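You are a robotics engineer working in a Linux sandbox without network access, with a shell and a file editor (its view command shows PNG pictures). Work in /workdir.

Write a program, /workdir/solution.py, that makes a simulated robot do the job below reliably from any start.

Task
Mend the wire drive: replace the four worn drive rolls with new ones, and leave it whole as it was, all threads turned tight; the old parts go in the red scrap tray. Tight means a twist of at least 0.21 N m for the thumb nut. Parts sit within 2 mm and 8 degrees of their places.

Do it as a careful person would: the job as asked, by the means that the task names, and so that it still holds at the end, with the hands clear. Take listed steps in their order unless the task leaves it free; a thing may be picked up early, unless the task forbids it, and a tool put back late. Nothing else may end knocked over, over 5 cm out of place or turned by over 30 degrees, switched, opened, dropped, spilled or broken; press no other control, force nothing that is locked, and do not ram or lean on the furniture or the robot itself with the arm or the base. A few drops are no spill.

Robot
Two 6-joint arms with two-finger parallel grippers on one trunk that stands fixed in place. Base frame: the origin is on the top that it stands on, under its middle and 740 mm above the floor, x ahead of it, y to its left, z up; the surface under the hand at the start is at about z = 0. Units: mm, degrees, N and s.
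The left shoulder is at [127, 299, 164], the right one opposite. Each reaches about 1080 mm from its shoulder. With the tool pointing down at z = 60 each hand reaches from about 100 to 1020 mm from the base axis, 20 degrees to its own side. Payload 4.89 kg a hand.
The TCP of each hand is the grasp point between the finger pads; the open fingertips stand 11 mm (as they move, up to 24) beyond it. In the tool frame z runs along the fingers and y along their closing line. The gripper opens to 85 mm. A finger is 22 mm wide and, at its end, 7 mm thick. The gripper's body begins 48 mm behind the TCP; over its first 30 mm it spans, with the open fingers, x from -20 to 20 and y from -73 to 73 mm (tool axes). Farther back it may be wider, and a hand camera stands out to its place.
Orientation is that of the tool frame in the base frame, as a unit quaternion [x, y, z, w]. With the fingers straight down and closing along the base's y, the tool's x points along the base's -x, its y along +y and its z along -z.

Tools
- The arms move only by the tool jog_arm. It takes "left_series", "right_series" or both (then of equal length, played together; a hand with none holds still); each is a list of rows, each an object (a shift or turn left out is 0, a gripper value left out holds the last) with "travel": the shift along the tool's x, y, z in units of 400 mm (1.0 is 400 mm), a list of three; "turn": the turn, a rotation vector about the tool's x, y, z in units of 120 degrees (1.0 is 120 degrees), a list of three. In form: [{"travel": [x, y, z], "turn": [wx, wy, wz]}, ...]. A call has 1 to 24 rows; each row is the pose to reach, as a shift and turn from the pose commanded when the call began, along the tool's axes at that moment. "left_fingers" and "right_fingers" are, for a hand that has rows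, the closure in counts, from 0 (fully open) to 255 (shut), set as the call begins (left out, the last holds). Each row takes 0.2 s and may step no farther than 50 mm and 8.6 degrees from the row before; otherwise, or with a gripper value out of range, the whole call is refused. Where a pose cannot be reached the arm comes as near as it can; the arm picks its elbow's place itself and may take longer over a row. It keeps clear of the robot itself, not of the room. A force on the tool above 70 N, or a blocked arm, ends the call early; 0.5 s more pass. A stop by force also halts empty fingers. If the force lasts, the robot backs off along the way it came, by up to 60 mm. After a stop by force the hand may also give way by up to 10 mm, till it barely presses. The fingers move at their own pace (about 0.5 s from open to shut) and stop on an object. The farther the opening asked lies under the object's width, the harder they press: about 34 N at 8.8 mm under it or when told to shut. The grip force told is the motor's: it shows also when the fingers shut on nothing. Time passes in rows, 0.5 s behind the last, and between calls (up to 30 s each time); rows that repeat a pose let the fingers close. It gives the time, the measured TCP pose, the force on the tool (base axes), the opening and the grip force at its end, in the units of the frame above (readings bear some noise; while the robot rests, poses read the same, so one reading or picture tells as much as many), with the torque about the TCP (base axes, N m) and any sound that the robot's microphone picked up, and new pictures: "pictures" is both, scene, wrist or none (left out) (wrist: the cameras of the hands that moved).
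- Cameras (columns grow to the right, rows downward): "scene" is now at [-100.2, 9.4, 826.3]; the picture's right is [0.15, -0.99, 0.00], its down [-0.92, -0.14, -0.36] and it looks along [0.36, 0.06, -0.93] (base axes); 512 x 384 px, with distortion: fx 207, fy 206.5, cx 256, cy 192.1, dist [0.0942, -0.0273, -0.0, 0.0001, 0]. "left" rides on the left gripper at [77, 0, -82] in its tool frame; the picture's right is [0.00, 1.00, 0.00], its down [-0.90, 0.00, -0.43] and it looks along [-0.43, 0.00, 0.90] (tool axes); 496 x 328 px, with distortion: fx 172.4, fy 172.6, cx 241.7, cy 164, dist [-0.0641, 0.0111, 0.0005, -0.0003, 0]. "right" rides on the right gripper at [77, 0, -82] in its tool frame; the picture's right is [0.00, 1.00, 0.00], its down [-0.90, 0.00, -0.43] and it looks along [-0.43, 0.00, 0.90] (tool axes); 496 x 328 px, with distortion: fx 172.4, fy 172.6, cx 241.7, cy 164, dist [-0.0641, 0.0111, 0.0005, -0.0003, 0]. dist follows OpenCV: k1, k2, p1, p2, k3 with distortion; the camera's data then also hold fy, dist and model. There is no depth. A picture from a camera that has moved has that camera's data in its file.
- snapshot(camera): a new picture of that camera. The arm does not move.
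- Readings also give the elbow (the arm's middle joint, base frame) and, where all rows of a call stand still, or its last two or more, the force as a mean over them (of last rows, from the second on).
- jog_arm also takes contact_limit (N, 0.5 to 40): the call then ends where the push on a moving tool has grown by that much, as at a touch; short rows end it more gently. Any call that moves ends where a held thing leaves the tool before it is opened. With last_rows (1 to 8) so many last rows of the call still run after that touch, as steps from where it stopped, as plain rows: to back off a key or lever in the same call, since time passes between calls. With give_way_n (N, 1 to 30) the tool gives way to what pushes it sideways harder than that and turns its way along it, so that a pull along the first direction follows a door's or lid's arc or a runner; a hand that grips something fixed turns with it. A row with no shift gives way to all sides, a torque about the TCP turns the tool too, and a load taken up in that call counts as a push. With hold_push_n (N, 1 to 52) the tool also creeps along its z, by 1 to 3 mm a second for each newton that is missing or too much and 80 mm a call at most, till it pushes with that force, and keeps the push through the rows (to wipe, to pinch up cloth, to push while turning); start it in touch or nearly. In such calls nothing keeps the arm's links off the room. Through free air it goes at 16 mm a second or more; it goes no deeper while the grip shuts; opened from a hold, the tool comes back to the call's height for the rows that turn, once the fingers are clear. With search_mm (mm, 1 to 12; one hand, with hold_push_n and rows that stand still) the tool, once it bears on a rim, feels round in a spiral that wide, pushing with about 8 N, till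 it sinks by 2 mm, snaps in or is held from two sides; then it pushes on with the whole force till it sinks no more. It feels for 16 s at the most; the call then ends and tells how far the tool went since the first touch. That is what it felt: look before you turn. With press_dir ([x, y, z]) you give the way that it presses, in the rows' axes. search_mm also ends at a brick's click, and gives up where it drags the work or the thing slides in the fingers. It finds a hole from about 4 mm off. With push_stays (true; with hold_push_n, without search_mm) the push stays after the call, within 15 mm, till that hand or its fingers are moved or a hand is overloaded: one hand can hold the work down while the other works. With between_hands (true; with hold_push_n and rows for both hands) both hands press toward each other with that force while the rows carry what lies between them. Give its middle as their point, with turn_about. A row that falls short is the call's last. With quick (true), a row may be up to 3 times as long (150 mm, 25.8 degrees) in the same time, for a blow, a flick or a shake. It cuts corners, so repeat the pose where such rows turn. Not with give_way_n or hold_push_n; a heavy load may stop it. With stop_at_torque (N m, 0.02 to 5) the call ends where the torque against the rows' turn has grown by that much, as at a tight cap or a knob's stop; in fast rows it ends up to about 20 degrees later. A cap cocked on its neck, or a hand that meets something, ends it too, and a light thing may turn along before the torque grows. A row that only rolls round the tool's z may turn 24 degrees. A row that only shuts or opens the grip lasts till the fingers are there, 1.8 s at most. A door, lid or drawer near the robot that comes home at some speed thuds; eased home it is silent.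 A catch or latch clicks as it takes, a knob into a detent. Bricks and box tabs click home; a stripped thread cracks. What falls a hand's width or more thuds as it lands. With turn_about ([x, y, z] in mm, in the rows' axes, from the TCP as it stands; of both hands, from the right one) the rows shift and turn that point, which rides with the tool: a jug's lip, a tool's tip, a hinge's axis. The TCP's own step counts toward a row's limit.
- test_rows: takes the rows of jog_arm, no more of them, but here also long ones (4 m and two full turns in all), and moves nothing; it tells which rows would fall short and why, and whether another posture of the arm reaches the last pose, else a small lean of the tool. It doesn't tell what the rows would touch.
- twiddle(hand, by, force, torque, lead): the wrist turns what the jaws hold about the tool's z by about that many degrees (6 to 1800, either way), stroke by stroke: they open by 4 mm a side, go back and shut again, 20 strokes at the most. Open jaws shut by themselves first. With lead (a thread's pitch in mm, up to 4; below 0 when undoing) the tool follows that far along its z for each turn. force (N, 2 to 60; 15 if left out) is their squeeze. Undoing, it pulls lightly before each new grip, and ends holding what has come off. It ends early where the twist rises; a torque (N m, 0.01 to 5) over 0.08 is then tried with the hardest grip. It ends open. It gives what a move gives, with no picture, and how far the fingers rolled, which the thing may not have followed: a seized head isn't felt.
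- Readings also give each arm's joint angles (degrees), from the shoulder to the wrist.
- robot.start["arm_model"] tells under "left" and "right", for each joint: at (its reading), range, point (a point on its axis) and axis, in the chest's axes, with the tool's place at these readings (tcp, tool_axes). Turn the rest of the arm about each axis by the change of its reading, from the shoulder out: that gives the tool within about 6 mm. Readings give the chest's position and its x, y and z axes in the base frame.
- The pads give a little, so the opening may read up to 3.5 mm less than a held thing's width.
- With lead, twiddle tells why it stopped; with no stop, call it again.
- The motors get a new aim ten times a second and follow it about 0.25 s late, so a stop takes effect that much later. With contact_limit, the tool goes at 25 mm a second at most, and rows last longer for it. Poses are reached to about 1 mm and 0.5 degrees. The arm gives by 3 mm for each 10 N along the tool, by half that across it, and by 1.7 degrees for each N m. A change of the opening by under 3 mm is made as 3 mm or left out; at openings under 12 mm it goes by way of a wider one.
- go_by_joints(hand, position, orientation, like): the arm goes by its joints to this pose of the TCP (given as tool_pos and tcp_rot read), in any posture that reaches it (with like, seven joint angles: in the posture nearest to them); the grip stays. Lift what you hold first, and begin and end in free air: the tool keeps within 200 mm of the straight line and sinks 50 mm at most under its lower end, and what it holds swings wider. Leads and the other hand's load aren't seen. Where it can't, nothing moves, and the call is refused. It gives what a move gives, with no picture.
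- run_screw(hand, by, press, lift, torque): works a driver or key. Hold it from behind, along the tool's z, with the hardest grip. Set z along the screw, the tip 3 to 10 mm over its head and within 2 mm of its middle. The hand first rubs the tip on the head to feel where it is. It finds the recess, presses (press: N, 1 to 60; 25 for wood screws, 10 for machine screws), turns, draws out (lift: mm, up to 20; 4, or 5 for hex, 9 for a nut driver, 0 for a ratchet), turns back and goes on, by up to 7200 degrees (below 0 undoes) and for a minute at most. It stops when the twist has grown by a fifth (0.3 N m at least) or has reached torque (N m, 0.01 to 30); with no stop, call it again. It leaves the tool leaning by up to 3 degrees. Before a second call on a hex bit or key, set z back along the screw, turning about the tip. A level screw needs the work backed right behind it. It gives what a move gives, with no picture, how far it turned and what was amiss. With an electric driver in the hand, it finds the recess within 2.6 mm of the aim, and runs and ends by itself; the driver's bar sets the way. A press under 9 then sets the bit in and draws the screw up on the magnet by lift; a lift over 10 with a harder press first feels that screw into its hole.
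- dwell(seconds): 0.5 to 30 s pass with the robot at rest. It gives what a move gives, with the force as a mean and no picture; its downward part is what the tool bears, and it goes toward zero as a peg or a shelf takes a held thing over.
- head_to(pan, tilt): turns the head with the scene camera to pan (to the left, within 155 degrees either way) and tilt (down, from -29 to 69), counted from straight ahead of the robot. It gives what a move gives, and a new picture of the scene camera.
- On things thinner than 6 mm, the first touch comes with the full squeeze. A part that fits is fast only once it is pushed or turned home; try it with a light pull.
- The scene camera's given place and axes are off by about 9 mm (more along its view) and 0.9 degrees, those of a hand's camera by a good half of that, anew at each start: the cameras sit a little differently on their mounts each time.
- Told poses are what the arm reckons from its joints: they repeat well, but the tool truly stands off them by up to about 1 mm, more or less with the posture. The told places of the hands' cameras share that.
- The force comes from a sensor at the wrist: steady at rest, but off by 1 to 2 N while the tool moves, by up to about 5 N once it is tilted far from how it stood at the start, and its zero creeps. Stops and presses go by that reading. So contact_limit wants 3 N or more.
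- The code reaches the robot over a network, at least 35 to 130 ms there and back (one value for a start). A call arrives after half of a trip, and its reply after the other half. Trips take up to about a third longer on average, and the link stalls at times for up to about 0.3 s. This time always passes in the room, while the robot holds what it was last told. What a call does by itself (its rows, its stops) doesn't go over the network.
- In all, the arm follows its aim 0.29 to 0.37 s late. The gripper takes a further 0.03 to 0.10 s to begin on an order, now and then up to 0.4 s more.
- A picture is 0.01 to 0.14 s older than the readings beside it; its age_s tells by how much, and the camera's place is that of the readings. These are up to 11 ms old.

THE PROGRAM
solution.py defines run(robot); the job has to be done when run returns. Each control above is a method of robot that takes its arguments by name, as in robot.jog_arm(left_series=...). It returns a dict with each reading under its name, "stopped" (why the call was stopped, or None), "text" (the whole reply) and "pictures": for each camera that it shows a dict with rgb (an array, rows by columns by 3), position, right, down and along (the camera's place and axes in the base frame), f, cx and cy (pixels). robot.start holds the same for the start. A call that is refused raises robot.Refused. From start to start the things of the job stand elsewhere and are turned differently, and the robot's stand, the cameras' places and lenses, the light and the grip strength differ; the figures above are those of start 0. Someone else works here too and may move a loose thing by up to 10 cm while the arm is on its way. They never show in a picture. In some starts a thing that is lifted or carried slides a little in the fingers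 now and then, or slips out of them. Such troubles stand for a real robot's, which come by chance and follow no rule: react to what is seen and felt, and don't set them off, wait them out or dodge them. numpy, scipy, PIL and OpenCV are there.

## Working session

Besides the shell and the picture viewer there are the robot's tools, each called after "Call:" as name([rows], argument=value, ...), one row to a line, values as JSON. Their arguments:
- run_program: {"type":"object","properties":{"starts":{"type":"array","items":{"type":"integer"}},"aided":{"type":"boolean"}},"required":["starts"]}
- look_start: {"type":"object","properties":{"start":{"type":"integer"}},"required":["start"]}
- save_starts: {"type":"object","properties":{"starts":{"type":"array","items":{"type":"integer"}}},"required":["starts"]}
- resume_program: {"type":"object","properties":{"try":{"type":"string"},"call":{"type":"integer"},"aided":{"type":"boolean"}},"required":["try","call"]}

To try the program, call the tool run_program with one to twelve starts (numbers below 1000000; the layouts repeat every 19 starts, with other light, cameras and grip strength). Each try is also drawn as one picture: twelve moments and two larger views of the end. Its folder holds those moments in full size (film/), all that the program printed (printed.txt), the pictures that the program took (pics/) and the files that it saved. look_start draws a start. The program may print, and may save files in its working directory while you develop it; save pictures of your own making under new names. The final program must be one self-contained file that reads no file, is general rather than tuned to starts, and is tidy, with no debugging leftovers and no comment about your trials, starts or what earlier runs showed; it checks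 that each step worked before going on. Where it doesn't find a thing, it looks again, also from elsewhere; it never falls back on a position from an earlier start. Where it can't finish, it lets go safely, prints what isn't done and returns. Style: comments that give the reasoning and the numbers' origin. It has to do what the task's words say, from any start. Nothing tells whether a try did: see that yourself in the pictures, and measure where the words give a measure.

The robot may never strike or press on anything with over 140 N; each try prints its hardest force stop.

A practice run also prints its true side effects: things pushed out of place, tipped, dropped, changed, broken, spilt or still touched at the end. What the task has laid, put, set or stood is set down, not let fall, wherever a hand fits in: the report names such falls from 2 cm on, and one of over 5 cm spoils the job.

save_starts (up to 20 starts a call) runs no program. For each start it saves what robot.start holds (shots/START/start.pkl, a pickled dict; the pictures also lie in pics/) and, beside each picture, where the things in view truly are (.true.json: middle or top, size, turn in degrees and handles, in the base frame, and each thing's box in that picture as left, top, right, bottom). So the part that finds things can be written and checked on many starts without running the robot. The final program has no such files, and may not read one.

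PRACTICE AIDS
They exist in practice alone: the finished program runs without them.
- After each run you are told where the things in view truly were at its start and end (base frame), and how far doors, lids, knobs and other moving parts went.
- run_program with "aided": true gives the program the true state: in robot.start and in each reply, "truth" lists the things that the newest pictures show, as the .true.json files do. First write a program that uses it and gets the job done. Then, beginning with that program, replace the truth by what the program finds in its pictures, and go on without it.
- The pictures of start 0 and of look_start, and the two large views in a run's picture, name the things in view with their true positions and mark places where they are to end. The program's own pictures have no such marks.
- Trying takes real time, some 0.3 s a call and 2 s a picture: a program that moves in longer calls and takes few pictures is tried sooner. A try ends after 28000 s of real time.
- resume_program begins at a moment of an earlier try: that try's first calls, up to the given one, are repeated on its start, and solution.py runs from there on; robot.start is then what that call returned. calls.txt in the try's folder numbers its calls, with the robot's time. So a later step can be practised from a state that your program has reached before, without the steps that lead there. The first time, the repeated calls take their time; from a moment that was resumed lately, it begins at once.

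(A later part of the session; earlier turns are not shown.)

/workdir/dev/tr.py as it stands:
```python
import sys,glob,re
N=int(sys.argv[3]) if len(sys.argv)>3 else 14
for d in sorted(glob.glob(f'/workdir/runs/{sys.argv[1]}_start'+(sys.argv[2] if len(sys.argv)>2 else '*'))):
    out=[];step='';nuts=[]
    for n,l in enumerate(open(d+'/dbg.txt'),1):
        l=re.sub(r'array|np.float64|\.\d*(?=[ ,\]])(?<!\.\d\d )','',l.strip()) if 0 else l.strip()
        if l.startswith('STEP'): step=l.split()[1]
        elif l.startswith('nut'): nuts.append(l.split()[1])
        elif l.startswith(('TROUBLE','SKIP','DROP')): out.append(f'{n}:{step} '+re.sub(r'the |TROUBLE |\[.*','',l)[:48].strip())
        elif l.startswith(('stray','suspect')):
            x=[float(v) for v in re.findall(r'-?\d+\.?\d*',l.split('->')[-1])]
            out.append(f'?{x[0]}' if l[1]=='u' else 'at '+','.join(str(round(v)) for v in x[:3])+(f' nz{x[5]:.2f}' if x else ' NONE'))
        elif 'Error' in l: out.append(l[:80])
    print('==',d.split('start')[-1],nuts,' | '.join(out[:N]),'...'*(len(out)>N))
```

```bash
cd /workdir && wc -l src/*.py
```

```text
  125 src/a_head.py
  304 src/b_see.py
  182 src/c_hand.py
  177 src/d_room.py
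  112 src/dd_stray.py
  177 src/e_move.py
  293 src/f_grip.py
  352 src/g_job.py
 1722 total
```

```bash
cd /workdir && python dev/tr.py 022 '*' 16 2>&1 | cut -c1-220 | head -220
```

```text
== 0 [] 76:remove DROP keeper plate | 77:remove practice drop | ?0.85 | at 247,115,103 nz1.00 | 108:remove keeper plate doesn't lie as it was set down | ?1.34 | at 488,-185,4 nz1.00 | 154:scrap DROP worn roll | 155:scrap
== 1 [] 74:remove DROP keeper plate | 75:remove practice drop | ?0.76 | at 368,143,37 nz0.94 | 121:scrap DROP worn roll | 122:scrap practice drop | ?1.3 | at 144,31,6 nz1.00 | 147:scrap right arm stopped in row 4 (right 
== 10 [] 74:remove DROP keeper plate | 75:remove practice drop | ?1.19 | at 124,72,4 nz1.00 | 128:scrap DROP worn roll | 129:scrap practice drop | ?0.0 | ?1.28 | at 112,32,6 nz1.00 | 199:fit right arm stopped in row 3 (r
== 12 [] 76:remove DROP keeper plate | 77:remove practice drop | ?0.7 | at 225,-126,12 nz1.00 | 99:remove keeper plate lies where no hand gets round it | ?0.82 | at 232,-137,19 nz0.88 | 122:remove keeper plate lies where
== 14 ['0.26', '0.29'] 108:scrap DROP worn roll | 109:scrap practice drop | ?1.04 | at 209,31,11 nz0.94 | 177:fit DROP new roll | 178:fit practice drop | ?0.79 | at 192,32,15 nz-1.00 | 265:fit right arm stopped in row 6 
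== 16 [] 74:remove DROP keeper plate | 75:remove practice drop | ?1.38 | at 434,-234,4 nz1.00 | 132:scrap right arm stopped in row 7 (right hand): held th | ?1.08 | at 321,-18,80 nz1.00 | 156:scrap DROP worn roll | 157:s
== 18 ['0.35', '0.26'] 76:remove DROP keeper plate | 77:remove practice drop | ?1.33 | at 419,206,11 nz0.93 | 99:remove keeper plate lies where no hand gets round it | ?1.44 | at 437,239,4 nz1.00 | 158:scrap DROP worn ro
== 2 ['0.34', '0.34'] 120:scrap DROP worn roll | 121:scrap practice drop | ?1.09 | at 223,108,8 nz1.00 | 200:fit DROP new roll | 201:fit practice drop | ?1.2 | at 191,32,6 nz1.00 | 297:fit right arm stopped in row 6 (rig
== 37 ['0.32', '-0.01', '0.31'] 97:scrap DROP worn roll | 98:scrap practice drop | ?1.12 | at 312,-233,6 nz1.00 | 176:fit DROP new roll | 177:fit practice drop | ?1.14 | at 175,-118,12 nz1.00 | 312:fit DROP keeper plate 
== 4 ['0.26', '0.39'] 109:scrap DROP worn roll | 110:scrap practice drop | ?0.74 | at 364,-248,22 nz1.00 | 186:fit DROP new roll | 187:fit practice drop | ?1.04 | at 62,-68,6 nz1.00 | 296:fit DROP keeper plate | 297:fit 
== 6 [] 73:remove there is no free spot for keeper plate | 75:remove there is no free spot for keeper plate | 77:remove there is no free spot for keeper plate | 79:remove there is no free spot for keeper plate | 81:remov
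== 8 ['0.3', '0.29'] 98:scrap DROP worn roll | 99:scrap practice drop | ?1.0 | at 211,84,14 nz0.87 | 123:scrap right arm stopped in row 7 (right hand): held th | ?1.0 | at 217,89,13 nz0.91 | 190:scrap right arm stopped i
```

```bash
cd /workdir && cat src/a_head.py src/b_see.py
```

```text
"""Mend the wire drive: nuts off, keeper plate off, worn rolls into the tray, new rolls on, plate and nuts back.

One arm works at a time while the other stands aside. Both hand cameras are first calibrated on the keeper plate,
which also places the drive. Every loose part is looked at just before it is gripped, and measured again in the
fingers before it is fitted. Units are mm, degrees, N and N m, in the robot's base frame.
"""
from collections import namedtuple
from contextlib import contextmanager, suppress
from functools import cached_property
from itertools import product

import cv2
import numpy as np
from scipy import ndimage
from scipy.optimize import least_squares
from scipy.spatial.transform import Rotation

# The parts, measured in close pictures. width is what the fingers span, rim the height of the side they press on,
# opening what they open to round it, and period the turn after which a part fits again (0 where any turn will do).
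Kind = namedtuple("Kind", "name length width height rim opening period")
NEW = Kind("new roll", 40., 40., 12., 12., 52., 60)
WORN = Kind("worn roll", 40., 40., 12., 12., 52., 0)
NUT = Kind("thumb nut", 29.5, 29.5, 18., 11., 46., 0)
PLATE = Kind("keeper plate", 216., 56., 8., 8., 70., 180)
TRAY = Kind("scrap tray", 170., 130., 30., 30., 0., 180)
UP = np.array([0., 0., 1.])
# A part: the middle of its top face, the bearing of its length or of a corner of its bore, and where that face looks.
Part = namedtuple("Part", "kind top angle normal", defaults=[UP])
# A pose of the hand: see tool_axes.
Pose = namedtuple("Pose", "pos yaw tilt")
# A part in the fingers: its top in the tool's axes, its angle less the yaw, and the tilt that holds it upright.
Held = namedtuple("Held", "kind offset turn tilt")

# The drive, from the plate's middle: along the plate, across it towards the robot, and up from the bench.
PLATE_TOP = 95.
PLATE_SEAT = (0, 0, PLATE_TOP)
NUT_SEATS = [(along, 0, 113.) for along in (-92, 92)]
ROLL_SEATS = [(along, across, 86.) for along in (-38, 38) for across in (20.5, -20.5)]
SEATS = {NEW: ROLL_SEATS, WORN: ROLL_SEATS, NUT: NUT_SEATS, PLATE: [PLATE_SEAT]}
# Its base, underside, front legs, deck, motor, gears, wire guides, posts, studs, shafts and pins, as spans.
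DRIVE_BOXES = [((-124, 124), (-115, 58), 4), ((-106, 106), (-60, 30), 50), ((-106, -94), (30, 48), 50),
               ((94, 106), (30, 48), 50), ((-110, 110), (-60, 52), (48, 60)), ((-112, 32), (-108, -60), 50),
               ((-60, 60), (-43, 48), (50, 74)), ((-124, 124), (-3, 3), (77, 83))]
DRIVE_BOXES += [((along - half, along + half), (across - half, across + half), top)
                for seats, steps in ((NUT_SEATS, ((12, 87), (4, 106))), (ROLL_SEATS, ((9, 86), (3, 94))))
                for along, across, _ in seats for half, top in steps]
PLATE_CORNERS = np.array([[1, -1], [1, 1], [-1, 1], [-1, -1]]) * [PLATE.length / 2, PLATE.width / 2]
RING_RADII, THREAD_PITCH, TRAY_FLOOR = (13.25, 16.25), 1.25, 4.
LEAFLET_LENGTH, LEAFLET_SLOPE, LEAFLET_LEAN = 420., 298., 27.

# The arms, from robot.start["arm_model"]: link lengths, and the steps from the wrist to the TCP.
UPPER_ARM, FOREARM, SHOULDER_Z = 425., 392., 164.
WRIST_ASIDE, WRIST_AHEAD, WRIST_DROP = 134., 100., 242.
CAMERA_ASIDE, FINGER_HALF = 77., 11.
FINGERS_DOWN = np.diag([-1., 1., -1.])
# With the TCP this far over a part's top, the pads cover most of its side and end short of what it lies on.
GRIP_HEIGHT = 13.

# Hue (middle, spread) and saturation (from, to), wide enough for the cameras' casts and for shadows.
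COLOURS = {"orange": (20, 10, .72, 1), "red": (0, 12, .4, 1), "wood": (31, 11, .33, .72)}
WOOD = np.array([1.33, 1, .66])


class Trouble(Exception):
    """A step did not work out."""


def unit(angle):
    return np.array([np.cos(np.radians(angle)), np.sin(np.radians(angle))])


def level(angle):
    return np.append(unit(angle), 0.)


def bearing(vector):
    return np.degrees(np.arctan2(vector[1], vector[0]))


def apart(a, b):
    return np.hypot(a[0] - b[0], a[1] - b[1])


def wrap(angle, period=360.):
    return (angle + period / 2) % period - period / 2


def turned(rotvec):
    return cv2.Rodrigues(np.radians(np.asarray(rotvec, float)))[0]


def tool_axes(yaw, tilt=0.):
    """Fingers down, camera looking towards yaw; tilt swings the fingers forward about their closing line."""
    return turned([0, 0, yaw]) @ turned([0, -tilt, 0]) @ FINGERS_DOWN


def raised(pose, by):
    return pose._replace(pos=pose.pos + by * UP)


def backed(pose, by):
    return pose._replace(pos=pose.pos - by * tool_axes(*pose[1:])[:, 2])


def finger_reach(width):
    """How far the fingertips stand beyond the TCP: they swing on 57 mm links, 11 mm when open, 24 at most."""
    return np.sqrt(57. ** 2 - (width / 2 - 5.5) ** 2) - 32.8


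def polygon(count, radius):
    return radius * unit(np.arange(count) * 360 / count).T


def circle(centre, radius, count=24):
    return centre + np.column_stack([polygon(count, radius), np.zeros(count)])


def middle(part):
    """The middle of what the fingers take hold of."""
    return part.top - part.normal * part.kind.rim / 2


def lean(part, yaw):
    """The tilt at which a hand with that yaw stands square on a part's top."""
    return bearing([part.normal[2], -part.normal @ level(yaw)])


class View:
    """A picture and its camera. mount corrects the told camera pose: three shifts and three turns in its axes."""

    def __init__(self, picture, mount=np.zeros(6), hand=None):
        self.picture = picture
        self.rgb = np.array(picture["rgb"], np.float32)
        self.fingers = hand and (hand.pos, hand.axes, hand.width)
        self.remount(mount)
        wood = self.mask("wood")
        if wood.mean() > .1:
            cast = np.median(self.rgb[wood], 0)
            self.rgb *= WOOD / cast * cast[1]
        self.wood, self.red = self.mask("wood"), self.mask("red")

    def remount(self, mount):
        u, _, vt = np.linalg.svd(np.column_stack([self.picture[axis] for axis in ("right", "down", "along")]))
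        self.eye = np.array(self.picture["position"]) + u @ vt @ mount[:3]
        self.axes = u @ vt @ turned(mount[3:])

    def pixels(self, points):
        """Columns and rows of points. Those far off the axis, where the lens model folds back, fall outside."""
        p = self.picture
        x, y, depth = np.moveaxis((points - self.eye) @ self.axes, -1, 0)
        x, y = x / np.maximum(depth, 1.), y / np.maximum(depth, 1.)
        k1, k2, p1, p2, k3 = p.get("dist", np.zeros(5))
        r2 = x * x + y * y
        gain = np.where(r2 < 3.5, 1 + r2 * (k1 + r2 * (k2 + r2 * k3)), 2.)
        return np.stack([(x * gain + 2 * p1 * x * y + p2 * (r2 + 2 * x * x)) * p["f"] + p["cx"],
                         (y * gain + 2 * p2 * x * y + p1 * (r2 + 2 * y * y)) * p.get("fy", p["f"]) + p["cy"]], -1) - .5

    def at_height(self, point, z):
        """The point at height z that is seen in the same place."""
        return point + (self.eye - point) * (z - point[2]) / (self.eye[2] - point[2])

    def holds(self, point, held):
        """Whether the part in the fingers covers a point."""
        pos, axes, _ = self.fingers
        top = pos + axes @ held.offset
        return apart(self.at_height(point, top[2]), top) < held.kind.length / 2 + 10

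    def sample(self, image, points):
        """The image's values at points; NaN outside the picture and behind the hand's own fingers."""
        uv = self.pixels(points)
        values = ndimage.map_coordinates(image.astype(np.float32), [uv[..., 1], uv[..., 0]], order=1, cval=np.nan)
        if self.fingers:
            pos, axes, width = self.fingers
            eye, rays = (self.eye - pos) @ axes, (points - self.eye) @ axes
            for face in (FINGER_HALF, -FINGER_HALF):
                share = (face - eye[0]) / np.minimum(rays[..., 0], -1e-6)
                y, z = eye[1] + share * rays[..., 1], eye[2] + share * rays[..., 2]
                values[(share < 1.05) & (z < finger_reach(width) + 3) & ((abs(y) > width / 2 - 1) | (z < -25))] = np.nan
        return values

    def mean(self, image, points):
        values = self.sample(image, points)
        return np.nansum(values) / max(np.isfinite(values).sum(), 1)

    def plan(self, image, centre, half, step):
        """The image laid flat on the level plane through centre, and the point of each cell."""
        ticks = np.arange(-round(half / step), round(half / step) + 1) * step
        points = np.stack(np.meshgrid(ticks, ticks, [0.], indexing="ij"), -1)[:, :, 0] + centre
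        return self.sample(image, points), points

    # The bench's wood has red, green and blue as 1.33 : 1 : 0.66; the colour cues are built round that.
    def orange(self):
        """High on the plate alone, and linear in the colours, so that blur doesn't shift its edges."""
        r, g, b = np.moveaxis(self.rgb, -1, 0)
        return np.minimum(r - 1.33 * g, 1.5 * (g - b))

    def crimson(self):
        """High on a new roll's red ring; zero on wood and on steel alike."""
        return self.rgb @ [1, -2, 1] / (self.rgb.mean(2) + 20)

    def dark(self):
        return -np.log(self.rgb[..., 0] + 20)

    @cached_property
    def shades(self):
        """Logarithms of red over green, of green over blue, and of green over that of the wood."""
        r, g, b = np.moveaxis(np.log(cv2.GaussianBlur(self.rgb, (0, 0), .8) + 8), -1, 0)
        return r - g, g - b, g - np.median(g[self.wood] if self.wood.mean() > .1 else g)

    def tint(self):
        """About -0.3 on brass, -0.1 on wood, 0 on steel, 0.15 on rust and 0.2 or more on red paint."""
        return self.shades[0] - self.shades[1]

    def likeness(self, kind):
        """From 0 to 1: how well each pixel has the colour of a part. Each limit lies between that colour and the
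        nearest other one on the bench."""
        (red, yellow, light), tint = self.shades, self.tint()
        limits = {PLATE: [(red, .4, .6), (yellow, .35, .6)],
                  WORN: [(tint, -.03, .06), (tint, .42, .3), (red, .22, .3), (yellow, .03, .09), (light, -.1, -.4)],
                  NUT: [(abs(tint), .17, .09), (abs(red + yellow - .15), .42, .25), (light, -.15, -.6)],
                  NEW: [(abs(yellow), .2, .1), (red, -.2, -.1), (red, .9, .5), (light + red, -.8, -.4)]}[kind]
        return np.clip(np.min([(shade - no) / (yes - no) for shade, no, yes in limits], 0), 0, 1)

    def edges(self):
        """Twice the direction of the edge at each pixel, as a complex number whose size nears 1 on a clear edge."""
        slopes = np.array([np.gradient(shade) for shade in self.shades])
        runs = (slopes[:, 0] - 1j * slopes[:, 1]) ** 2 * np.array([2, 2, 1])[:, None, None]
        return runs.sum(0) / (abs(runs).sum(0) + .1 ** 2)

    def mask(self, colour):
        hue, saturation, value = cv2.split(cv2.cvtColor(cv2.GaussianBlur(self.rgb, (0, 0), .7), cv2.COLOR_RGB2HSV))
        usual, spread, least, most = COLOURS[colour]
        return (abs(wrap(hue - usual)) < spread) & (saturation > least) & (saturation <= most) & (value > 35)


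def cells(half, step):
    ticks = np.arange(-int(half / step), int(half / step) + 1) * step
    return np.meshgrid(ticks, ticks, indexing="ij")


def weigh(values, kernel):
    """The sum under a kernel at each place; cells that aren't seen count as zero."""
    return cv2.filter2D(np.nan_to_num(np.float32(values)), -1, np.float32(kernel), borderType=cv2.BORDER_CONSTANT)


def mean_under(values, kernel):
    """The mean of the seen cells under a kernel at each place; NaN where less than a third of it is seen."""
    seen = weigh(np.isfinite(values), kernel)
    return weigh(values, kernel) / np.where(seen > kernel.sum() / 3, seen, np.nan)


def find_rectangle(view, kind, centre, half):
    """The plate or the tray with its top at the height of centre, or None. Its colour has to fill a band inside the
    outline and to end there. That scores 0.5 to 0.9; printed plates and the red blocks next door stay under 0.35."""
    step = 3.
    values, points = view.plan(view.mask("orange" if kind is PLATE else "red"), centre, half, step)
    x, y = cells(np.hypot(kind.length, kind.width) / 2 + 15, step)
    best, found = .4 if kind is PLATE else .55, None
    for angle in np.arange(0, 180, 5.):
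        c, s = unit(angle)
        outside = np.maximum(abs(x * c + y * s) - kind.length / 2, abs(y * c - x * s) - kind.width / 2)
        inner, outer = abs(outside + 9) < 9, abs(outside - 6) < 6
        score = weigh(values - .5, inner / inner.sum() - outer / outer.sum())
        if score.max() > best:
            best, found = score.max(), Part(kind, points.reshape(-1, 3)[score.argmax()], angle)
    return found


def find_rounds(view, cue, band, surround, least, centre, half):
    """Places where cue is higher in a band of radii than in the surround, by least even on the two weakest sides."""
    step = 2.
    values, points = view.plan(cue, centre, half, step)
    x, y = cells(surround[1], step)
    radius, sector = np.hypot(x, y), bearing([x, y]) // 60 % 6
    inner, outer = ((radius >= low) & (radius <= high) for low, high in (band, surround))
    contrast = np.nan_to_num([mean_under(values, inner & (sector == k)) - mean_under(values, outer & (sector == k))
                              for k in range(6)])
    mean, weak = contrast.mean(0), np.sort(contrast, 0)[:2].mean(0)
    return points[(mean == ndimage.maximum_filter(mean, int(30 / step))) & (weak > least)]


def prism(view, corners, top, axes, height):
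    """Points along each side of a prism's silhouette: its lower edge where the camera sees that side."""
    sides = np.roll(corners, -1, 0) - corners
    outward = sides[:, ::-1] * [1, -1]
    facing = ((((view.eye - top) @ axes)[:2] - corners) * outward).sum(1) > 0
    flat = corners[:, None] + sides[:, None] * np.linspace(.06, .94, 160 // len(corners))[:, None]
    return flat @ axes[:, :2].T + top - height * facing[:, None, None] * axes[:, 2]


def find_edges(view, cue, outline, reach, floor):
    """Where cue drops most steeply within reach pixels of an outline: which points, their pixels, their normals."""
    uv = view.pixels(outline)
    normals = np.gradient(uv, axis=1)[..., ::-1] * [-1, 1]
    normals /= np.linalg.norm(normals, axis=-1, keepdims=True) + 1e-9
    shifts = np.arange(-reach - 2, reach + 2.1, .25)
    probes = uv[:, :, None] + normals[:, :, None] * shifts[:, None]
    profile = ndimage.map_coordinates(cue, [probes[..., 1], probes[..., 0]], order=1, cval=np.nan)
    drop = np.nan_to_num(-4 * ndimage.gaussian_filter1d(profile, 3, order=1, truncate=2.5))
    at = drop[..., 8:-8].argmax(-1) + 8
    before, peak, after = (np.take_along_axis(drop, at[..., None] + k, -1)[..., 0] for k in (-1, 0, 1))
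    shift = shifts[at] + .125 * (before - after) / np.minimum(before - 2 * peak + after, -1e-6)
    good = (np.minimum(before, after) > floor) & (peak >= np.maximum(before, after))
    good &= np.isfinite(view.sample(cue, outline))
    return good, (uv + normals * shift[..., None])[good], normals[good]


def fit_outline(views, cue, outline, guess, spread, reaches, floor):
    """Adjust the numbers in guess, each good to about spread, till outline(view, numbers) lies on the edges of cue.

    Gives the numbers and the share of the outline that has an edge on it. One more unknown takes up that blur
    and sharpening move all edges outwards or inwards alike."""
    cues = [cue(view) for view in views]
    start, spread = np.append(guess, 0.), np.append(spread, .1)
    numbers = start

    def misses(x):
        return np.concatenate([((view.pixels(outline(view, x[:-1]))[good] - uv) * normals).sum(1) + x[-1]
                               for view, (good, uv, normals) in zip(views, edges)])

    def cost(x, scale):
        # Misses of much more than scale are other things' edges and count little.
        miss = misses(x) / scale
        return np.append(np.sign(miss) * np.sqrt(np.log1p(miss ** 2)), (x - start) / spread)

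    for reach in reaches:
        edges = [find_edges(view, image, outline(view, numbers[:-1]), reach, floor) for view, image in zip(views, cues)]
        numbers = least_squares(cost, numbers, args=(reach / 10,), x_scale=spread, ftol=1e-5, max_nfev=40).x
    return numbers[:-1], (abs(misses(numbers)) < .7).sum() / sum(good.size for good, _, _ in edges)


def calibrate(views, drive):
    """The camera's mount and the plate's pose, from views of the keeper plate in its place; or None."""
    plates = [(view, find_rectangle(view, PLATE, drive.top, 180)) for view in views]
    rays = [(view, plate.top - view.eye) for view, plate in plates if plate]
    if len(rays) < 3:
        return None

    def rough(x):
        # The plate's ends may lie outside a picture, so the miss along its length counts little.
        eyes = [(view.eye + view.axes @ x[:3], ray) for view, ray in rays]
        hits = np.array([eye + ray * (PLATE_TOP - eye[2]) / ray[2] for eye, ray in eyes])
        weights = np.column_stack([.15 * unit(drive.angle), unit(drive.angle + 90)])
        return np.append((hits[:, :2] - x[3:]) @ weights, .2 * x[:3])

    def outline(view, x):
        view.remount(x[:6])
        return prism(view, PLATE_CORNERS, np.append(x[6:8], PLATE_TOP), turned([0, 0, x[8]]), PLATE.height)

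    guess = least_squares(rough, [0, 0, 0, *drive.top[:2]]).x
    fit, share = fit_outline(views, View.orange, outline, [*guess[:3], 0, 0, 0, *guess[3:], drive.angle],
                             [4, 4, 8, .6, .6, .6, 4, 4, 4], (12, 6, 3, 3), 6)
    dbg("calibrate", fit, round(share, 2), len(rays))  #D
    return (fit[:6], Part(PLATE, np.append(fit[6:8], PLATE_TOP), fit[8])) if share > .45 else None


def find_parts(view, centre, half):
    """The rolls and nuts that lie upright on the bench or in the tray: rounds of their colour with wood or tray
    about them. A new roll is told by its red ring, with steel inside."""
    centre, steel = np.array([*centre[:2], NEW.height]), view.likeness(NEW)
    ring = view.crimson() * (1 - view.likeness(PLATE))
    parts = [Part(NEW, top, hex_angle(view, top, -1))
             for top in find_rounds(view, ring, (12, 17), (20, 27), .045, centre, half)
             if view.mean(steel, circle(top, 11)) > .8 and view.mean(view.wood, circle(top, 32)) > .45]
    for kind, band, surround in (WORN, (12, 18), (26, 32)), (NUT, (5, 12), (24, 30)):
        for top in find_rounds(view, view.likeness(kind), band, surround, .38, centre, half):
            near, far = (view.mean(view.wood | view.red, circle(top, kind.width / 2 + out)) for out in (4, 12))
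            # Steel in the hand's shadow is as dark as a nut, but a roll is wider.
            if near > .15 and far > .45 and all(apart(top, part.top) > 25 for part in parts):
                parts.append(Part(kind, top, 0.))
    return parts


def hex_angle(view, top, sign):
    """The bearing of a corner of a bright (sign 1) or dark (-1) hexagon 17 mm across: the phase of the sixth
    harmonic of the brightness round its edge."""
    rim = np.mean([view.sample(view.rgb[..., 2], circle(top, r, 120)) for r in np.arange(7.5, 10.6, .5)], 0)
    return -np.angle(sign * np.fft.fft(np.nan_to_num(rim))[6], deg=True) / 6


def measure(view, part, yaw=0., loose=False):
    """Fit a part's outline to a close view. Gives the part as it is, or None where it isn't there.

    Only a loose part, one that may have slid between fingers at that yaw, is free in its height and lean."""
    kind = part.kind

    def outline(view, x):
        axes = turned(-x[4] * level(yaw + 90)) @ turned([0, 0, x[3]])
        if kind is PLATE:
            return prism(view, PLATE_CORNERS, x[:3], axes, PLATE.height)
        if kind is NEW:
            inner, outer = (prism(view, polygon(24, radius), x[:3], axes, 0.) for radius in RING_RADII)
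            return np.concatenate([outer, inner[:, ::-1]])
        return prism(view, polygon(24, kind.width / 2), x[:3], axes, kind.rim)

    # The least drop of the cue from one pixel to the next that counts as an edge: some times its grain.
    cue, floor = {PLATE: (View.orange, 4), NEW: (View.crimson, .03)}.get(kind, (View.dark, .04))
    free = 1. if loose and kind in (NEW, PLATE) else 1e-4
    spread = [4, 4, 4 * free, 3 if kind is PLATE else 1e-4, 5 * free]
    fit, share = fit_outline([view], cue, outline, [*part.top, part.angle, lean(part, yaw)], spread,
                             (12, 6, 3, 2) if kind is PLATE else (6, 4, 2, 2), floor)
    dbg("  measure", kind.name, fit, round(share, 2))  #D
    # Most of a plate in the fingers is behind them or outside the picture.
    if share < (.15 if loose and kind is PLATE else .4):
        return None
    angle = hex_angle(view, fit[:3], -1) if kind is NEW else fit[3]
    return Part(kind, fit[:3], angle, -tool_axes(yaw, fit[4])[:, 2])


def find_leaflet(view, drive):
    """The middle of the leaflet's lower edge, and the way it faces: no wood on the sheet, wood before and beside it."""
    wood = view.mask("wood")
    slope = unit(90 - LEAFLET_LEAN)
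    best, score = np.array([drive.top[0] + 230, drive.top[1], 0.]), None
    for margin, steps, counts in ((15, (12, 14, 5), (11, 20, 5)), (6, (3, 3, 1), (5, 6, 4))):
        end = LEAFLET_LENGTH / 2
        along, rise = np.linspace(margin - end, end - margin, 20), np.linspace(15, 120, 5)
        inside = [(margin * slope[0], y, margin * slope[1]) for y in along]
        outside = [(-margin, y, 0) for y in along]
        for points, y in ((inside, end - margin), (outside, end + margin)):
            points += [(s * slope[0], side * y, s * slope[1]) for s in rise for side in (-1, 1)]
        poses = best + steps * np.array(list(product(*(range(-n, n + 1) for n in counts))))
        x, y, z = np.array(inside + outside).T
        c, s = unit(poses[:, 2:])
        seen = view.sample(wood, np.stack([poses[:, :1] + c * x - s * y, poses[:, 1:2] + s * x + c * y, z + 0 * c], -1))
        score = np.nan_to_num(seen) @ np.repeat([-1, 1], len(inside)) / len(inside)
        best = poses[score > score.max() - .02].mean(0)
    dbg("leaflet", best, score.max())  #D
    return best if score.max() > .3 else None
```

```bash
cd /workdir && cat src/c_hand.py src/d_room.py
```

```text
class Hand:
    """One arm. It keeps the pose last aimed at, and the commanded pose (origin) that rows count from."""

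    def __init__(self, robot, side):
        self.robot, self.side = robot, side
        self.sign = 1 if side == "left" else -1
        self.base = np.array(robot.start["arm_model"][side]["point"][0][:2])
        self.mount = np.zeros(6)
        self.drive = self.held = None
        self.read(robot.start)
        self.sync()

    def read(self, reply):
        self.reply = reply
        self.pos = np.array(reply[self.side + "_tool_pos"])
        self.axes = Rotation.from_quat(reply[self.side + "_tcp_rot"]).as_matrix()
        self.width = reply[self.side + "_grip_width"]
        self.twist = reply[self.side + "_ft_torque"][2]
        joints = reply[self.side + "_joint angles"]
        # The wrist turns almost a full circle, so the joints decide on which lap the yaw is.
        lap = self.sign * (joints[6] - joints[0])
        self.yaw = lap + wrap(bearing(self.axes[:, 1]) - 90 - lap)
        self.tilt = np.degrees(np.arctan2(-self.axes[2, 0], -self.axes[2, 2]))

    def sync(self):
        self.aim = Pose(self.pos, self.yaw, self.tilt if abs(self.tilt) > 1.5 else 0.)
        self.origin, self.origin_axes, self.readings = self.pos, self.axes, 1

    def rows(self, poses):
        back, turn, rows = self.origin_axes.T, np.zeros(3), []
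        for pos, yaw, tilt in poses:
            # Past half a turn, the rotation vector has to go on the same way round.
            short = Rotation.from_matrix(back @ tool_axes(yaw, tilt)).as_rotvec(degrees=True)
            long = short * (1 - 360 / max(np.linalg.norm(short), 1))
            turn = long if np.linalg.norm(long - turn) + 90 < np.linalg.norm(short - turn) else short
            rows.append({"travel": (back @ (pos - self.origin) / 400).tolist(), "turn": (turn / 120).tolist()})
        return rows

    def play(self, poses, width=None, **options):
        """Run through poses. True if the stop asked for in the options ended it."""
        for first in range(0, len(poses), 24):
            some = poses[first:first + 24]
            options[self.side + "_series"] = self.rows(some)
            if width is not None:
                options[self.side + "_fingers"] = int(round(255 - 3 * width))
            self.read(self.robot.jog_arm(**options))
            why = self.reply["stopped"]
            if why or "out of reach" in self.reply["text"]:
                self.sync()
                if why and "asked" in why:
                    return True
                dbg("STOP", self.pos, self.reply["text"][-900:].replace("\n", " | "))  #D
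                raise Trouble(f"the {self.side} arm " + (why or "fell short").split(";")[0])
            self.aim = some[-1]
            self.origin, self.origin_axes = self.aim.pos, tool_axes(*self.aim[1:])
            if self.has_lost_hold():
                raise Trouble(f"the {self.held.kind.name} has left the fingers")
        return False

    def has_lost_hold(self):
        """Empty fingers close by the 10 mm that they are set under the part's width."""
        return self.held and self.width < self.held.kind.width - 6

    def trim(self):
        """After a stop the commanded pose is known only as well as one reading, and each free move adds another.
        A miss beyond the arm's own 1 mm and 0.5 degrees is no scatter, and is taken whole."""
        self.readings += 1
        if np.linalg.norm(self.pos - self.origin) > 1.3: dbg("  trim", self.readings, self.pos - self.origin, Rotation.from_matrix(self.axes @ self.origin_axes.T).as_rotvec(degrees=True))  #D
        miss, off = self.pos - self.origin, Rotation.from_matrix(self.axes @ self.origin_axes.T).as_rotvec(degrees=True)
        self.origin = self.origin + miss * (1 if np.linalg.norm(miss) > 1.3 else 1 / self.readings)
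        self.origin_axes = turned(off * (1 if np.linalg.norm(off) > .5 else 1 / self.readings)) @ self.origin_axes

    def move(self, goal, step=45., **options):
        return self.play(line(self.aim, goal, step) + [goal], **options)

    def fingers(self, width):
        self.play([self.aim], width)

    def reaches(self, way):
        """Whether the robot itself finds that it can go by a way; every sixth row is enough to tell it which."""
        poses = [pose for a, b in zip([self.aim] + way, way) for pose in line(a, b)[::-6][::-1]][-24:]
        return "fall short" not in self.robot.test_rows(**{self.side + "_series": self.rows(poses)})["text"]

    def twiddle(self, **options):
        self.read(self.robot.twiddle(hand=self.side, **options))
        self.sync()
        dbg("  twiddle", self.pos, self.width, self.reply["stopped"], self.reply["text"][-150:].replace("\n", " | "))  #D
        return self.reply["stopped"] or ""

    def view(self):
        reply = self.robot.snapshot(camera=self.side)
        log(self, reply)  #D
        return View(reply["pictures"][self.side], self.mount, self)

    def posture(self, pose):
        """Heading of the arm's plane, and the leans of upper arm and forearm from upright."""
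        wrist = backed(pose, WRIST_DROP).pos
        away, hand = wrist[:2] - self.base, pose.pos - wrist
        ahead = np.sqrt(max(away @ away - WRIST_ASIDE ** 2, 0.))
        heading = bearing(away) + self.sign * bearing([ahead, WRIST_ASIDE])
        wrist = [wrist[2] - SHOULDER_Z, ahead] - WRIST_AHEAD * unit(bearing([hand @ level(heading), -hand[2]]))
        span = np.linalg.norm(wrist)
        cosine = (UPPER_ARM ** 2 + span ** 2 - FOREARM ** 2) / (2 * UPPER_ARM * span)
        upper = bearing(wrist) - np.degrees(np.arccos(np.clip(cosine, -1, 1)))
        return np.array([heading, upper, bearing(wrist - UPPER_ARM * unit(upper)) % 360])

    def joints(self, posture):
        """Where elbow, wrist and TCP are in a posture."""
        heading, upper, fore = posture
        elbow = UPPER_ARM * unit(upper)
        wrist = elbow + FOREARM * unit(fore)
        points = np.array([[*(self.base + ahead * unit(heading)), SHOULDER_Z + up]
                           for up, ahead in (elbow, wrist, wrist + [-WRIST_DROP, WRIST_AHEAD])])
        points[2, :2] += WRIST_ASIDE * unit(heading - 90 * self.sign)
        return points

    def lapped(self, pose):
        """The same pose with its yaw on the lap that the wrist can take."""
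        heading = self.posture(pose)[0]
        return pose._replace(yaw=heading + wrap(pose.yaw - heading))

    def in_range(self, pose, wrist=160.):
        """Neither folded onto its own base, nor stretched straight, nor near the end of the wrist's turn."""
        heading, upper, fore = posture = self.posture(pose)
        hanging = self.joints(posture)[2]
        folded = apart(hanging, self.base) < np.interp(hanging[2], [20, 70], [262, 222])
        folded |= apart(pose.pos, self.base) < 175
        return not folded and fore - upper > 28 and abs(pose.yaw - heading) < wrist

    def body(self, pose, width, held):
        """Balls (x, y, z, radius) that cover the fingers, hand, camera, arm and what is held."""
        half, tip = width / 2, finger_reach(width)
        finger = [(7.5, half + 3.5, tip - 3, 4), (7, half + 4, tip - 13, 5), (5, half + 7, tip - 27, 7),
                  (6, half + 9, tip - 40, 10), (8, half + 20, tip - 53, 12), (6, 38 + half / 2, -70, 14),
                  (6, 38 + half / 2, -90, 14), (0, 20, -66, 20)]
        balls = [(sx * x, sy * y, z, r) for x, y, z, r in finger for sx in (-1, 0, 1) for sy in (-1, 1)]
        balls += [(0, 0, -z, 39) for z in (110, 140, 170, 205, 242, 270)]
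        balls += [(CAMERA_ASIDE, 0, -100, 22), (50, 0, -112, 12), (-42, -12, -102, 20), (-42, 12, -102, 20)]
        if held:
            kind, rim = held.kind, polygon(12, held.kind.width / 2)
            if kind is PLATE:
                rim = np.linspace(*PLATE_CORNERS[[[0, 1], [3, 2]]], 12).reshape(-1, 2)
            balls += [(*(held.offset + [x, y, -kind.height] @ tool_axes(0, held.tilt)), 0) for x, y in rim]
        balls = np.array(balls, float)
        balls[:, :3] = pose.pos + balls[:, :3] @ tool_axes(*pose[1:]).T
        posture = self.posture(pose)
        elbow, wrist, _ = self.joints(posture)
        aside = WRIST_ASIDE * level(posture[0] - 90 * self.sign)
        links = [(elbow, wrist, 45, 10), (wrist, wrist + aside, 58, 4), (elbow, elbow + aside, 62, 3),
                 (wrist + aside, backed(pose, WRIST_DROP).pos, 42, 4)]
        return np.vstack([balls] + [np.linspace([*a, r], [*b, r], count) for a, b, r, count in links])

    def swing(self, posture, yaw):
        """Go to a posture evenly in the joints, so that the elbow never leans out farther than at either end."""
        start = self.posture(self.aim)
        # Five degrees a row keep the hand under the 50 mm that a row may step.
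        count = int(max(np.linalg.norm(posture - start) / 5., abs(yaw - self.aim.yaw) / 7)) + 1
        angles = np.linspace([*start, self.aim.yaw], [*posture, yaw], count + 1)[1:]
        stops = [self.aim] + [Pose(self.joints(row[:3])[2], row[3], 0.) for row in angles]
        self.play([pose for a, b in zip(stops, stops[1:]) for pose in line(a, b, 49.)] + stops[-1:])
        self.trim()

    def ready(self):
        self.swing(np.array([-30. * self.sign, -8., 80.]), 0.)

    def park(self):
        """Stand upright over the base, then turn the shoulder to the back, clear of the other arm and the wall."""
        for heading in (self.posture(self.aim)[0], -90. * self.sign):
            self.swing(np.array([heading, -4., 16.]), heading)

    def unpark(self):
        self.swing(np.array([-30. * self.sign, -4., 16.]), -30. * self.sign)
        self.ready()


def line(start, goal, step=45.):
    """Poses from start to goal within the 50 mm and 8.6 degrees that a row may step."""
    turn = np.hypot(goal.yaw - start.yaw, goal.tilt - start.tilt)
    count = int(max(np.linalg.norm(goal.pos - start.pos) / step, turn / 7)) + 1
    return [Pose(*(a + (b - a) * t for a, b in zip(start, goal))) for t in np.linspace(0, 1, count + 1)[1:]]


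Box = namedtuple("Box", "centre axes half rounding")
# The bench within the arms' reach, as a grid of points.
CELL = 5.
BENCH = np.stack(np.meshgrid(np.arange(20, 750, CELL), np.arange(-500, 750, CELL), [0.], indexing="ij"), -1)[:, :, 0]
# Where it is neither bare nor covered by something known, the next workplace's things stand, up to this high.
FOREIGN_HEIGHT = 55.


def block(xs, ys, zs, origin=(0, 0), angle=0., rounding=0.):
    """A box by its spans in a frame that is shifted and turned. With just a top for zs, it stands on the bench."""
    low, high = np.array([xs, ys, (-20, zs) if np.isscalar(zs) else zs], float).T
    axes = turned([0, 0, angle])
    return Box(axes @ (low + high) / 2 + [*origin[:2], 0], axes, (high - low) / 2, rounding)


def blocks_of(part):
    x, y = part.kind.length / 2, part.kind.width / 2
    if part.kind is TRAY:
        walls = [((-x, 6 - x), (-y, y)), ((x - 6, x), (-y, y)), ((-x, x), (-y, 6 - y)), ((-x, x), (y - 6, y))]
        return [block(xs, ys, part.top[2], part.top, part.angle) for xs, ys in walls]
    zs = part.top[2] - part.kind.height - 4, part.top[2]
    return [block((-x, x), (-y, y), zs, part.top, part.angle, 0 if part.kind is PLATE else x)]


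def gaps(points, boxes):
    """How far each point is from the nearest box; below zero inside one."""
    centre, axes, half, rounding = (np.array(column)[:, None] for column in zip(*boxes))
    out = abs((points - centre) @ axes[:, 0]) - half
    flat = out[..., :2] + rounding[..., None]
    side = np.linalg.norm(np.maximum(flat, 0), axis=-1) + np.minimum(flat.max(-1), 0) - rounding
    far = np.hypot(np.maximum(side, 0), np.maximum(out[..., 2], 0)) + np.minimum(np.maximum(side, out[..., 2]), 0)
    return far.min(0)


def hidden(eye, points, boxes):
    """Which points are behind or inside a box, by more than the 4 mm that the boxes may be too large."""
    centre, axes, half, _ = (np.array(column)[:, None] for column in zip(*boxes))
    start, ray = (eye - centre) @ axes[:, 0], (points - eye) @ axes[:, 0] + 1e-9
    reach = np.maximum(half - 4, 0) / abs(ray)
    enter, leave = (-start / ray - reach).max(-1), (-start / ray + reach).min(-1)
    return (np.maximum(enter, 0) < np.minimum(leave, 1)).any(0)


def read_chart(chart, points):
    return ndimage.map_coordinates(chart, (points[:, :2] - BENCH[0, 0, :2]).T / CELL, order=1)


def spine(kind, angle):
    """Offsets from a part's middle at which discs of its width about cover it."""
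    return np.outer(np.unique(np.linspace(-.5, .5, 7) * (kind.length - kind.width)), level(angle))


def placed(part, local):
    """A point given along and across a part, and up from the bench."""
    return turned([0, 0, part.angle]) @ local + [*part.top[:2], 0]


def within(part, points, margin):
    along, across, _ = abs((points - part.top) @ turned([0, 0, part.angle])).T
    return (along < part.kind.length / 2 + margin) & (across < part.kind.width / 2 + margin)


class Room:
    """Fixed things as boxes, the kind of part on each of the drive's seats, and the loose parts as last seen."""

    def __init__(self, hands):
        self.parts = []
        # For each point of the bench: how far round it all has been seen to be wood, and how far nothing is foreign.
        self.bare = self.familiar = np.zeros(BENCH.shape[:2])
        self.drive = None
        self.fitted = {PLATE_SEAT: PLATE, **dict.fromkeys(NUT_SEATS, NUT), **dict.fromkeys(ROLL_SEATS, WORN)}
        # The scene camera's post, with its foot and beam; each arm's base with its upper arm parked behind it.
        self.fixed = {"post": [block((-50, 50), (-50, 50), 60, rounding=50), block((-60, 75), (-22, 22), 106),
                               block((-120, 40), (-20, 20), 900)]}
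        for hand in hands:
            self.fixed[hand] = [block((-76, 76), (-76, 76), 30, hand.base, rounding=76),
                                block((-200, 68), (-68, 68), 900, hand.base, rounding=68)]

    def place_drive(self, drive):
        self.drive = drive
        self.fixed["drive"] = [block(*spans, drive.top, drive.angle) for spans in DRIVE_BOXES]

    def place_furniture(self, scene, drive):
        """The walls stand where the wood ends. They and the leaflet get 12 mm for the scene camera's error."""
        wood, points = scene.plan(scene.mask("wood"), np.array([*drive.top[:2], 0]), 900, 5.)
        wood = points[ndimage.binary_opening(wood > .5, iterations=4) & (points[..., 0] > 0)]
        far, left = wood[abs(wood[:, 1] - drive.top[1]) < 500, 0].max(), wood[wood[:, 0] < 450, 1].max()
        dbg("walls", far - drive.top[0], left - drive.top[1])  #D
        self.fixed["walls"] = [block((far - 12, 3000), (-3000, 3000), 2000),
                               block((-3000, 3000), (left - 12, 3000), 2000)]
        leaflet = find_leaflet(scene, drive)
        if leaflet is not None:
            # A slab with the sheet as its face, thick enough to take in the strut behind it.
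            axes = turned([0, 0, leaflet[2]]) @ turned([0, LEAFLET_LEAN, 0])
            half = np.array([90, LEAFLET_LENGTH / 2, LEAFLET_SLOPE / 2])
            self.fixed["leaflet"] = [Box(axes @ (half * [1, 0, 1]) + [*leaflet[:2], 0], axes, half + 12, 0)]

    def seated(self):
        return [Part(kind, placed(self.drive, seat), self.drive.angle) for seat, kind in self.fitted.items()]

    def standing(self, hand=None):
        """The boxes of all that isn't loose, but for one hand's own arm."""
        fixed = [boxes for owner, boxes in self.fixed.items() if owner is not hand]
        return sum(fixed + [blocks_of(part) for part in self.seated()], [])

    def boxes(self, hand=None, without=None):
        """All that a hand has to keep clear of."""
        return sum((blocks_of(part) for part in self.parts if part is not without), self.standing(hand))

    def gap(self, balls, hand, without=None):
        """The least room round some balls."""
        foreign = np.hypot(read_chart(self.familiar, balls), np.maximum(balls[:, 2] - FOREIGN_HEIGHT, 0))
        return (np.minimum(gaps(balls[:, :3], self.boxes(hand, without)), foreign) - balls[:, 3]).min()

    def all(self, kind):
        return [part for part in self.parts if part.kind is kind]

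    def forget(self, part):
        self.parts = [other for other in self.parts if other is not part]

    def add(self, part):
        """There is one plate and one tray, and no two round parts share a place."""
        def replaces(other):
            if {part.kind, other.kind} & {PLATE, TRAY}:
                return other.kind is part.kind
            return apart(other.top, part.top) < 24 and abs(other.top[2] - part.top[2]) < 9

        self.parts = [part] + [other for other in self.parts if not replaces(other)]

    def in_tray(self, points, margin=0.):
        return np.any([within(tray, points, margin) for tray in self.all(TRAY)], 0)

    def on_seat(self, points, seat):
        """Whether points are on the axis of a seat, and no farther over or under it than a part on it can be."""
        return np.linalg.norm((points - placed(self.drive, seat)) / [6, 6, 20], axis=-1) < 1

    def open_space(self, points):
        """How far places on the bench are from anything that is known, or that wasn't seen to be wood."""
        return np.minimum(read_chart(self.bare, points), gaps(points * [1, 1, 0], self.boxes()))

    def bare_spots(self, kind, angle, margin, lane):
        """Where a part can lie at an angle, with a margin to other things and a lane round the drive."""
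        spots = BENCH[::3, ::3].reshape(-1, 3)
        for shift in spine(kind, angle):
            spare = np.minimum(self.open_space(spots + shift) - margin, gaps(spots + shift, self.fixed["drive"]) - lane)
            spots = spots[spare > kind.width / 2]
        return [spot for spot in spots if not self.in_tray(spot)]

    def chart(self, view):
        """Add the wood that a view shows. Patches under 55 mm across are taken for loose parts or their shadows."""
        steep = np.linalg.norm(BENCH - view.eye, axis=-1) < 1.7 * view.eye[2]
        # Brass has the hue of wood, and so has the blurred edge of anything red.
        wood = view.sample(view.wood & (view.tint() > -.25), BENCH) > .5
        bare = (self.bare > 0) | ndimage.binary_opening(wood & steep, iterations=2)
        foreign = (self.familiar == 0) & ~bare
        foreign[foreign] = (gaps(BENCH[foreign], self.boxes()) > 20) & ~self.in_tray(BENCH[foreign])
        self.bare = CELL * ndimage.distance_transform_edt(np.pad(bare, 1))[1:-1, 1:-1]
        self.familiar = CELL * ndimage.distance_transform_edt(~ndimage.binary_opening(foreign, np.ones((11, 11))))

    def note(self, view, centre, half, held):
        """Take in the parts in a view. One is given up only where bare wood or bare tray shows in its place."""
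        wood, red = view.wood, view.red
        self.parts = [part for part in self.parts
                      if view.mean(wood if part.kind is TRAY else wood | red, circle(part.top, 11)) < .85]
        found = [find_rectangle(view, kind, [*centre[:2], kind.height], half + 60) for kind in (TRAY, PLATE)]
        for part in filter(None, found + find_parts(view, centre, half)):
            # What shows through the drive or the leaflet sits on the one or is printed on the other.
            behind = hidden(view.eye, part.top[None], self.standing())[0]
            if behind or (held and held.kind is part.kind and view.holds(part.top, held)):
                continue
            if part.kind is not TRAY:
                floor = TRAY_FLOOR if self.in_tray(part.top) else 0.
                top = view.at_height(part.top, part.top[2] + floor)
                part = part._replace(top=np.array([*top[:2], floor + part.kind.height]))
            self.add(part)
```

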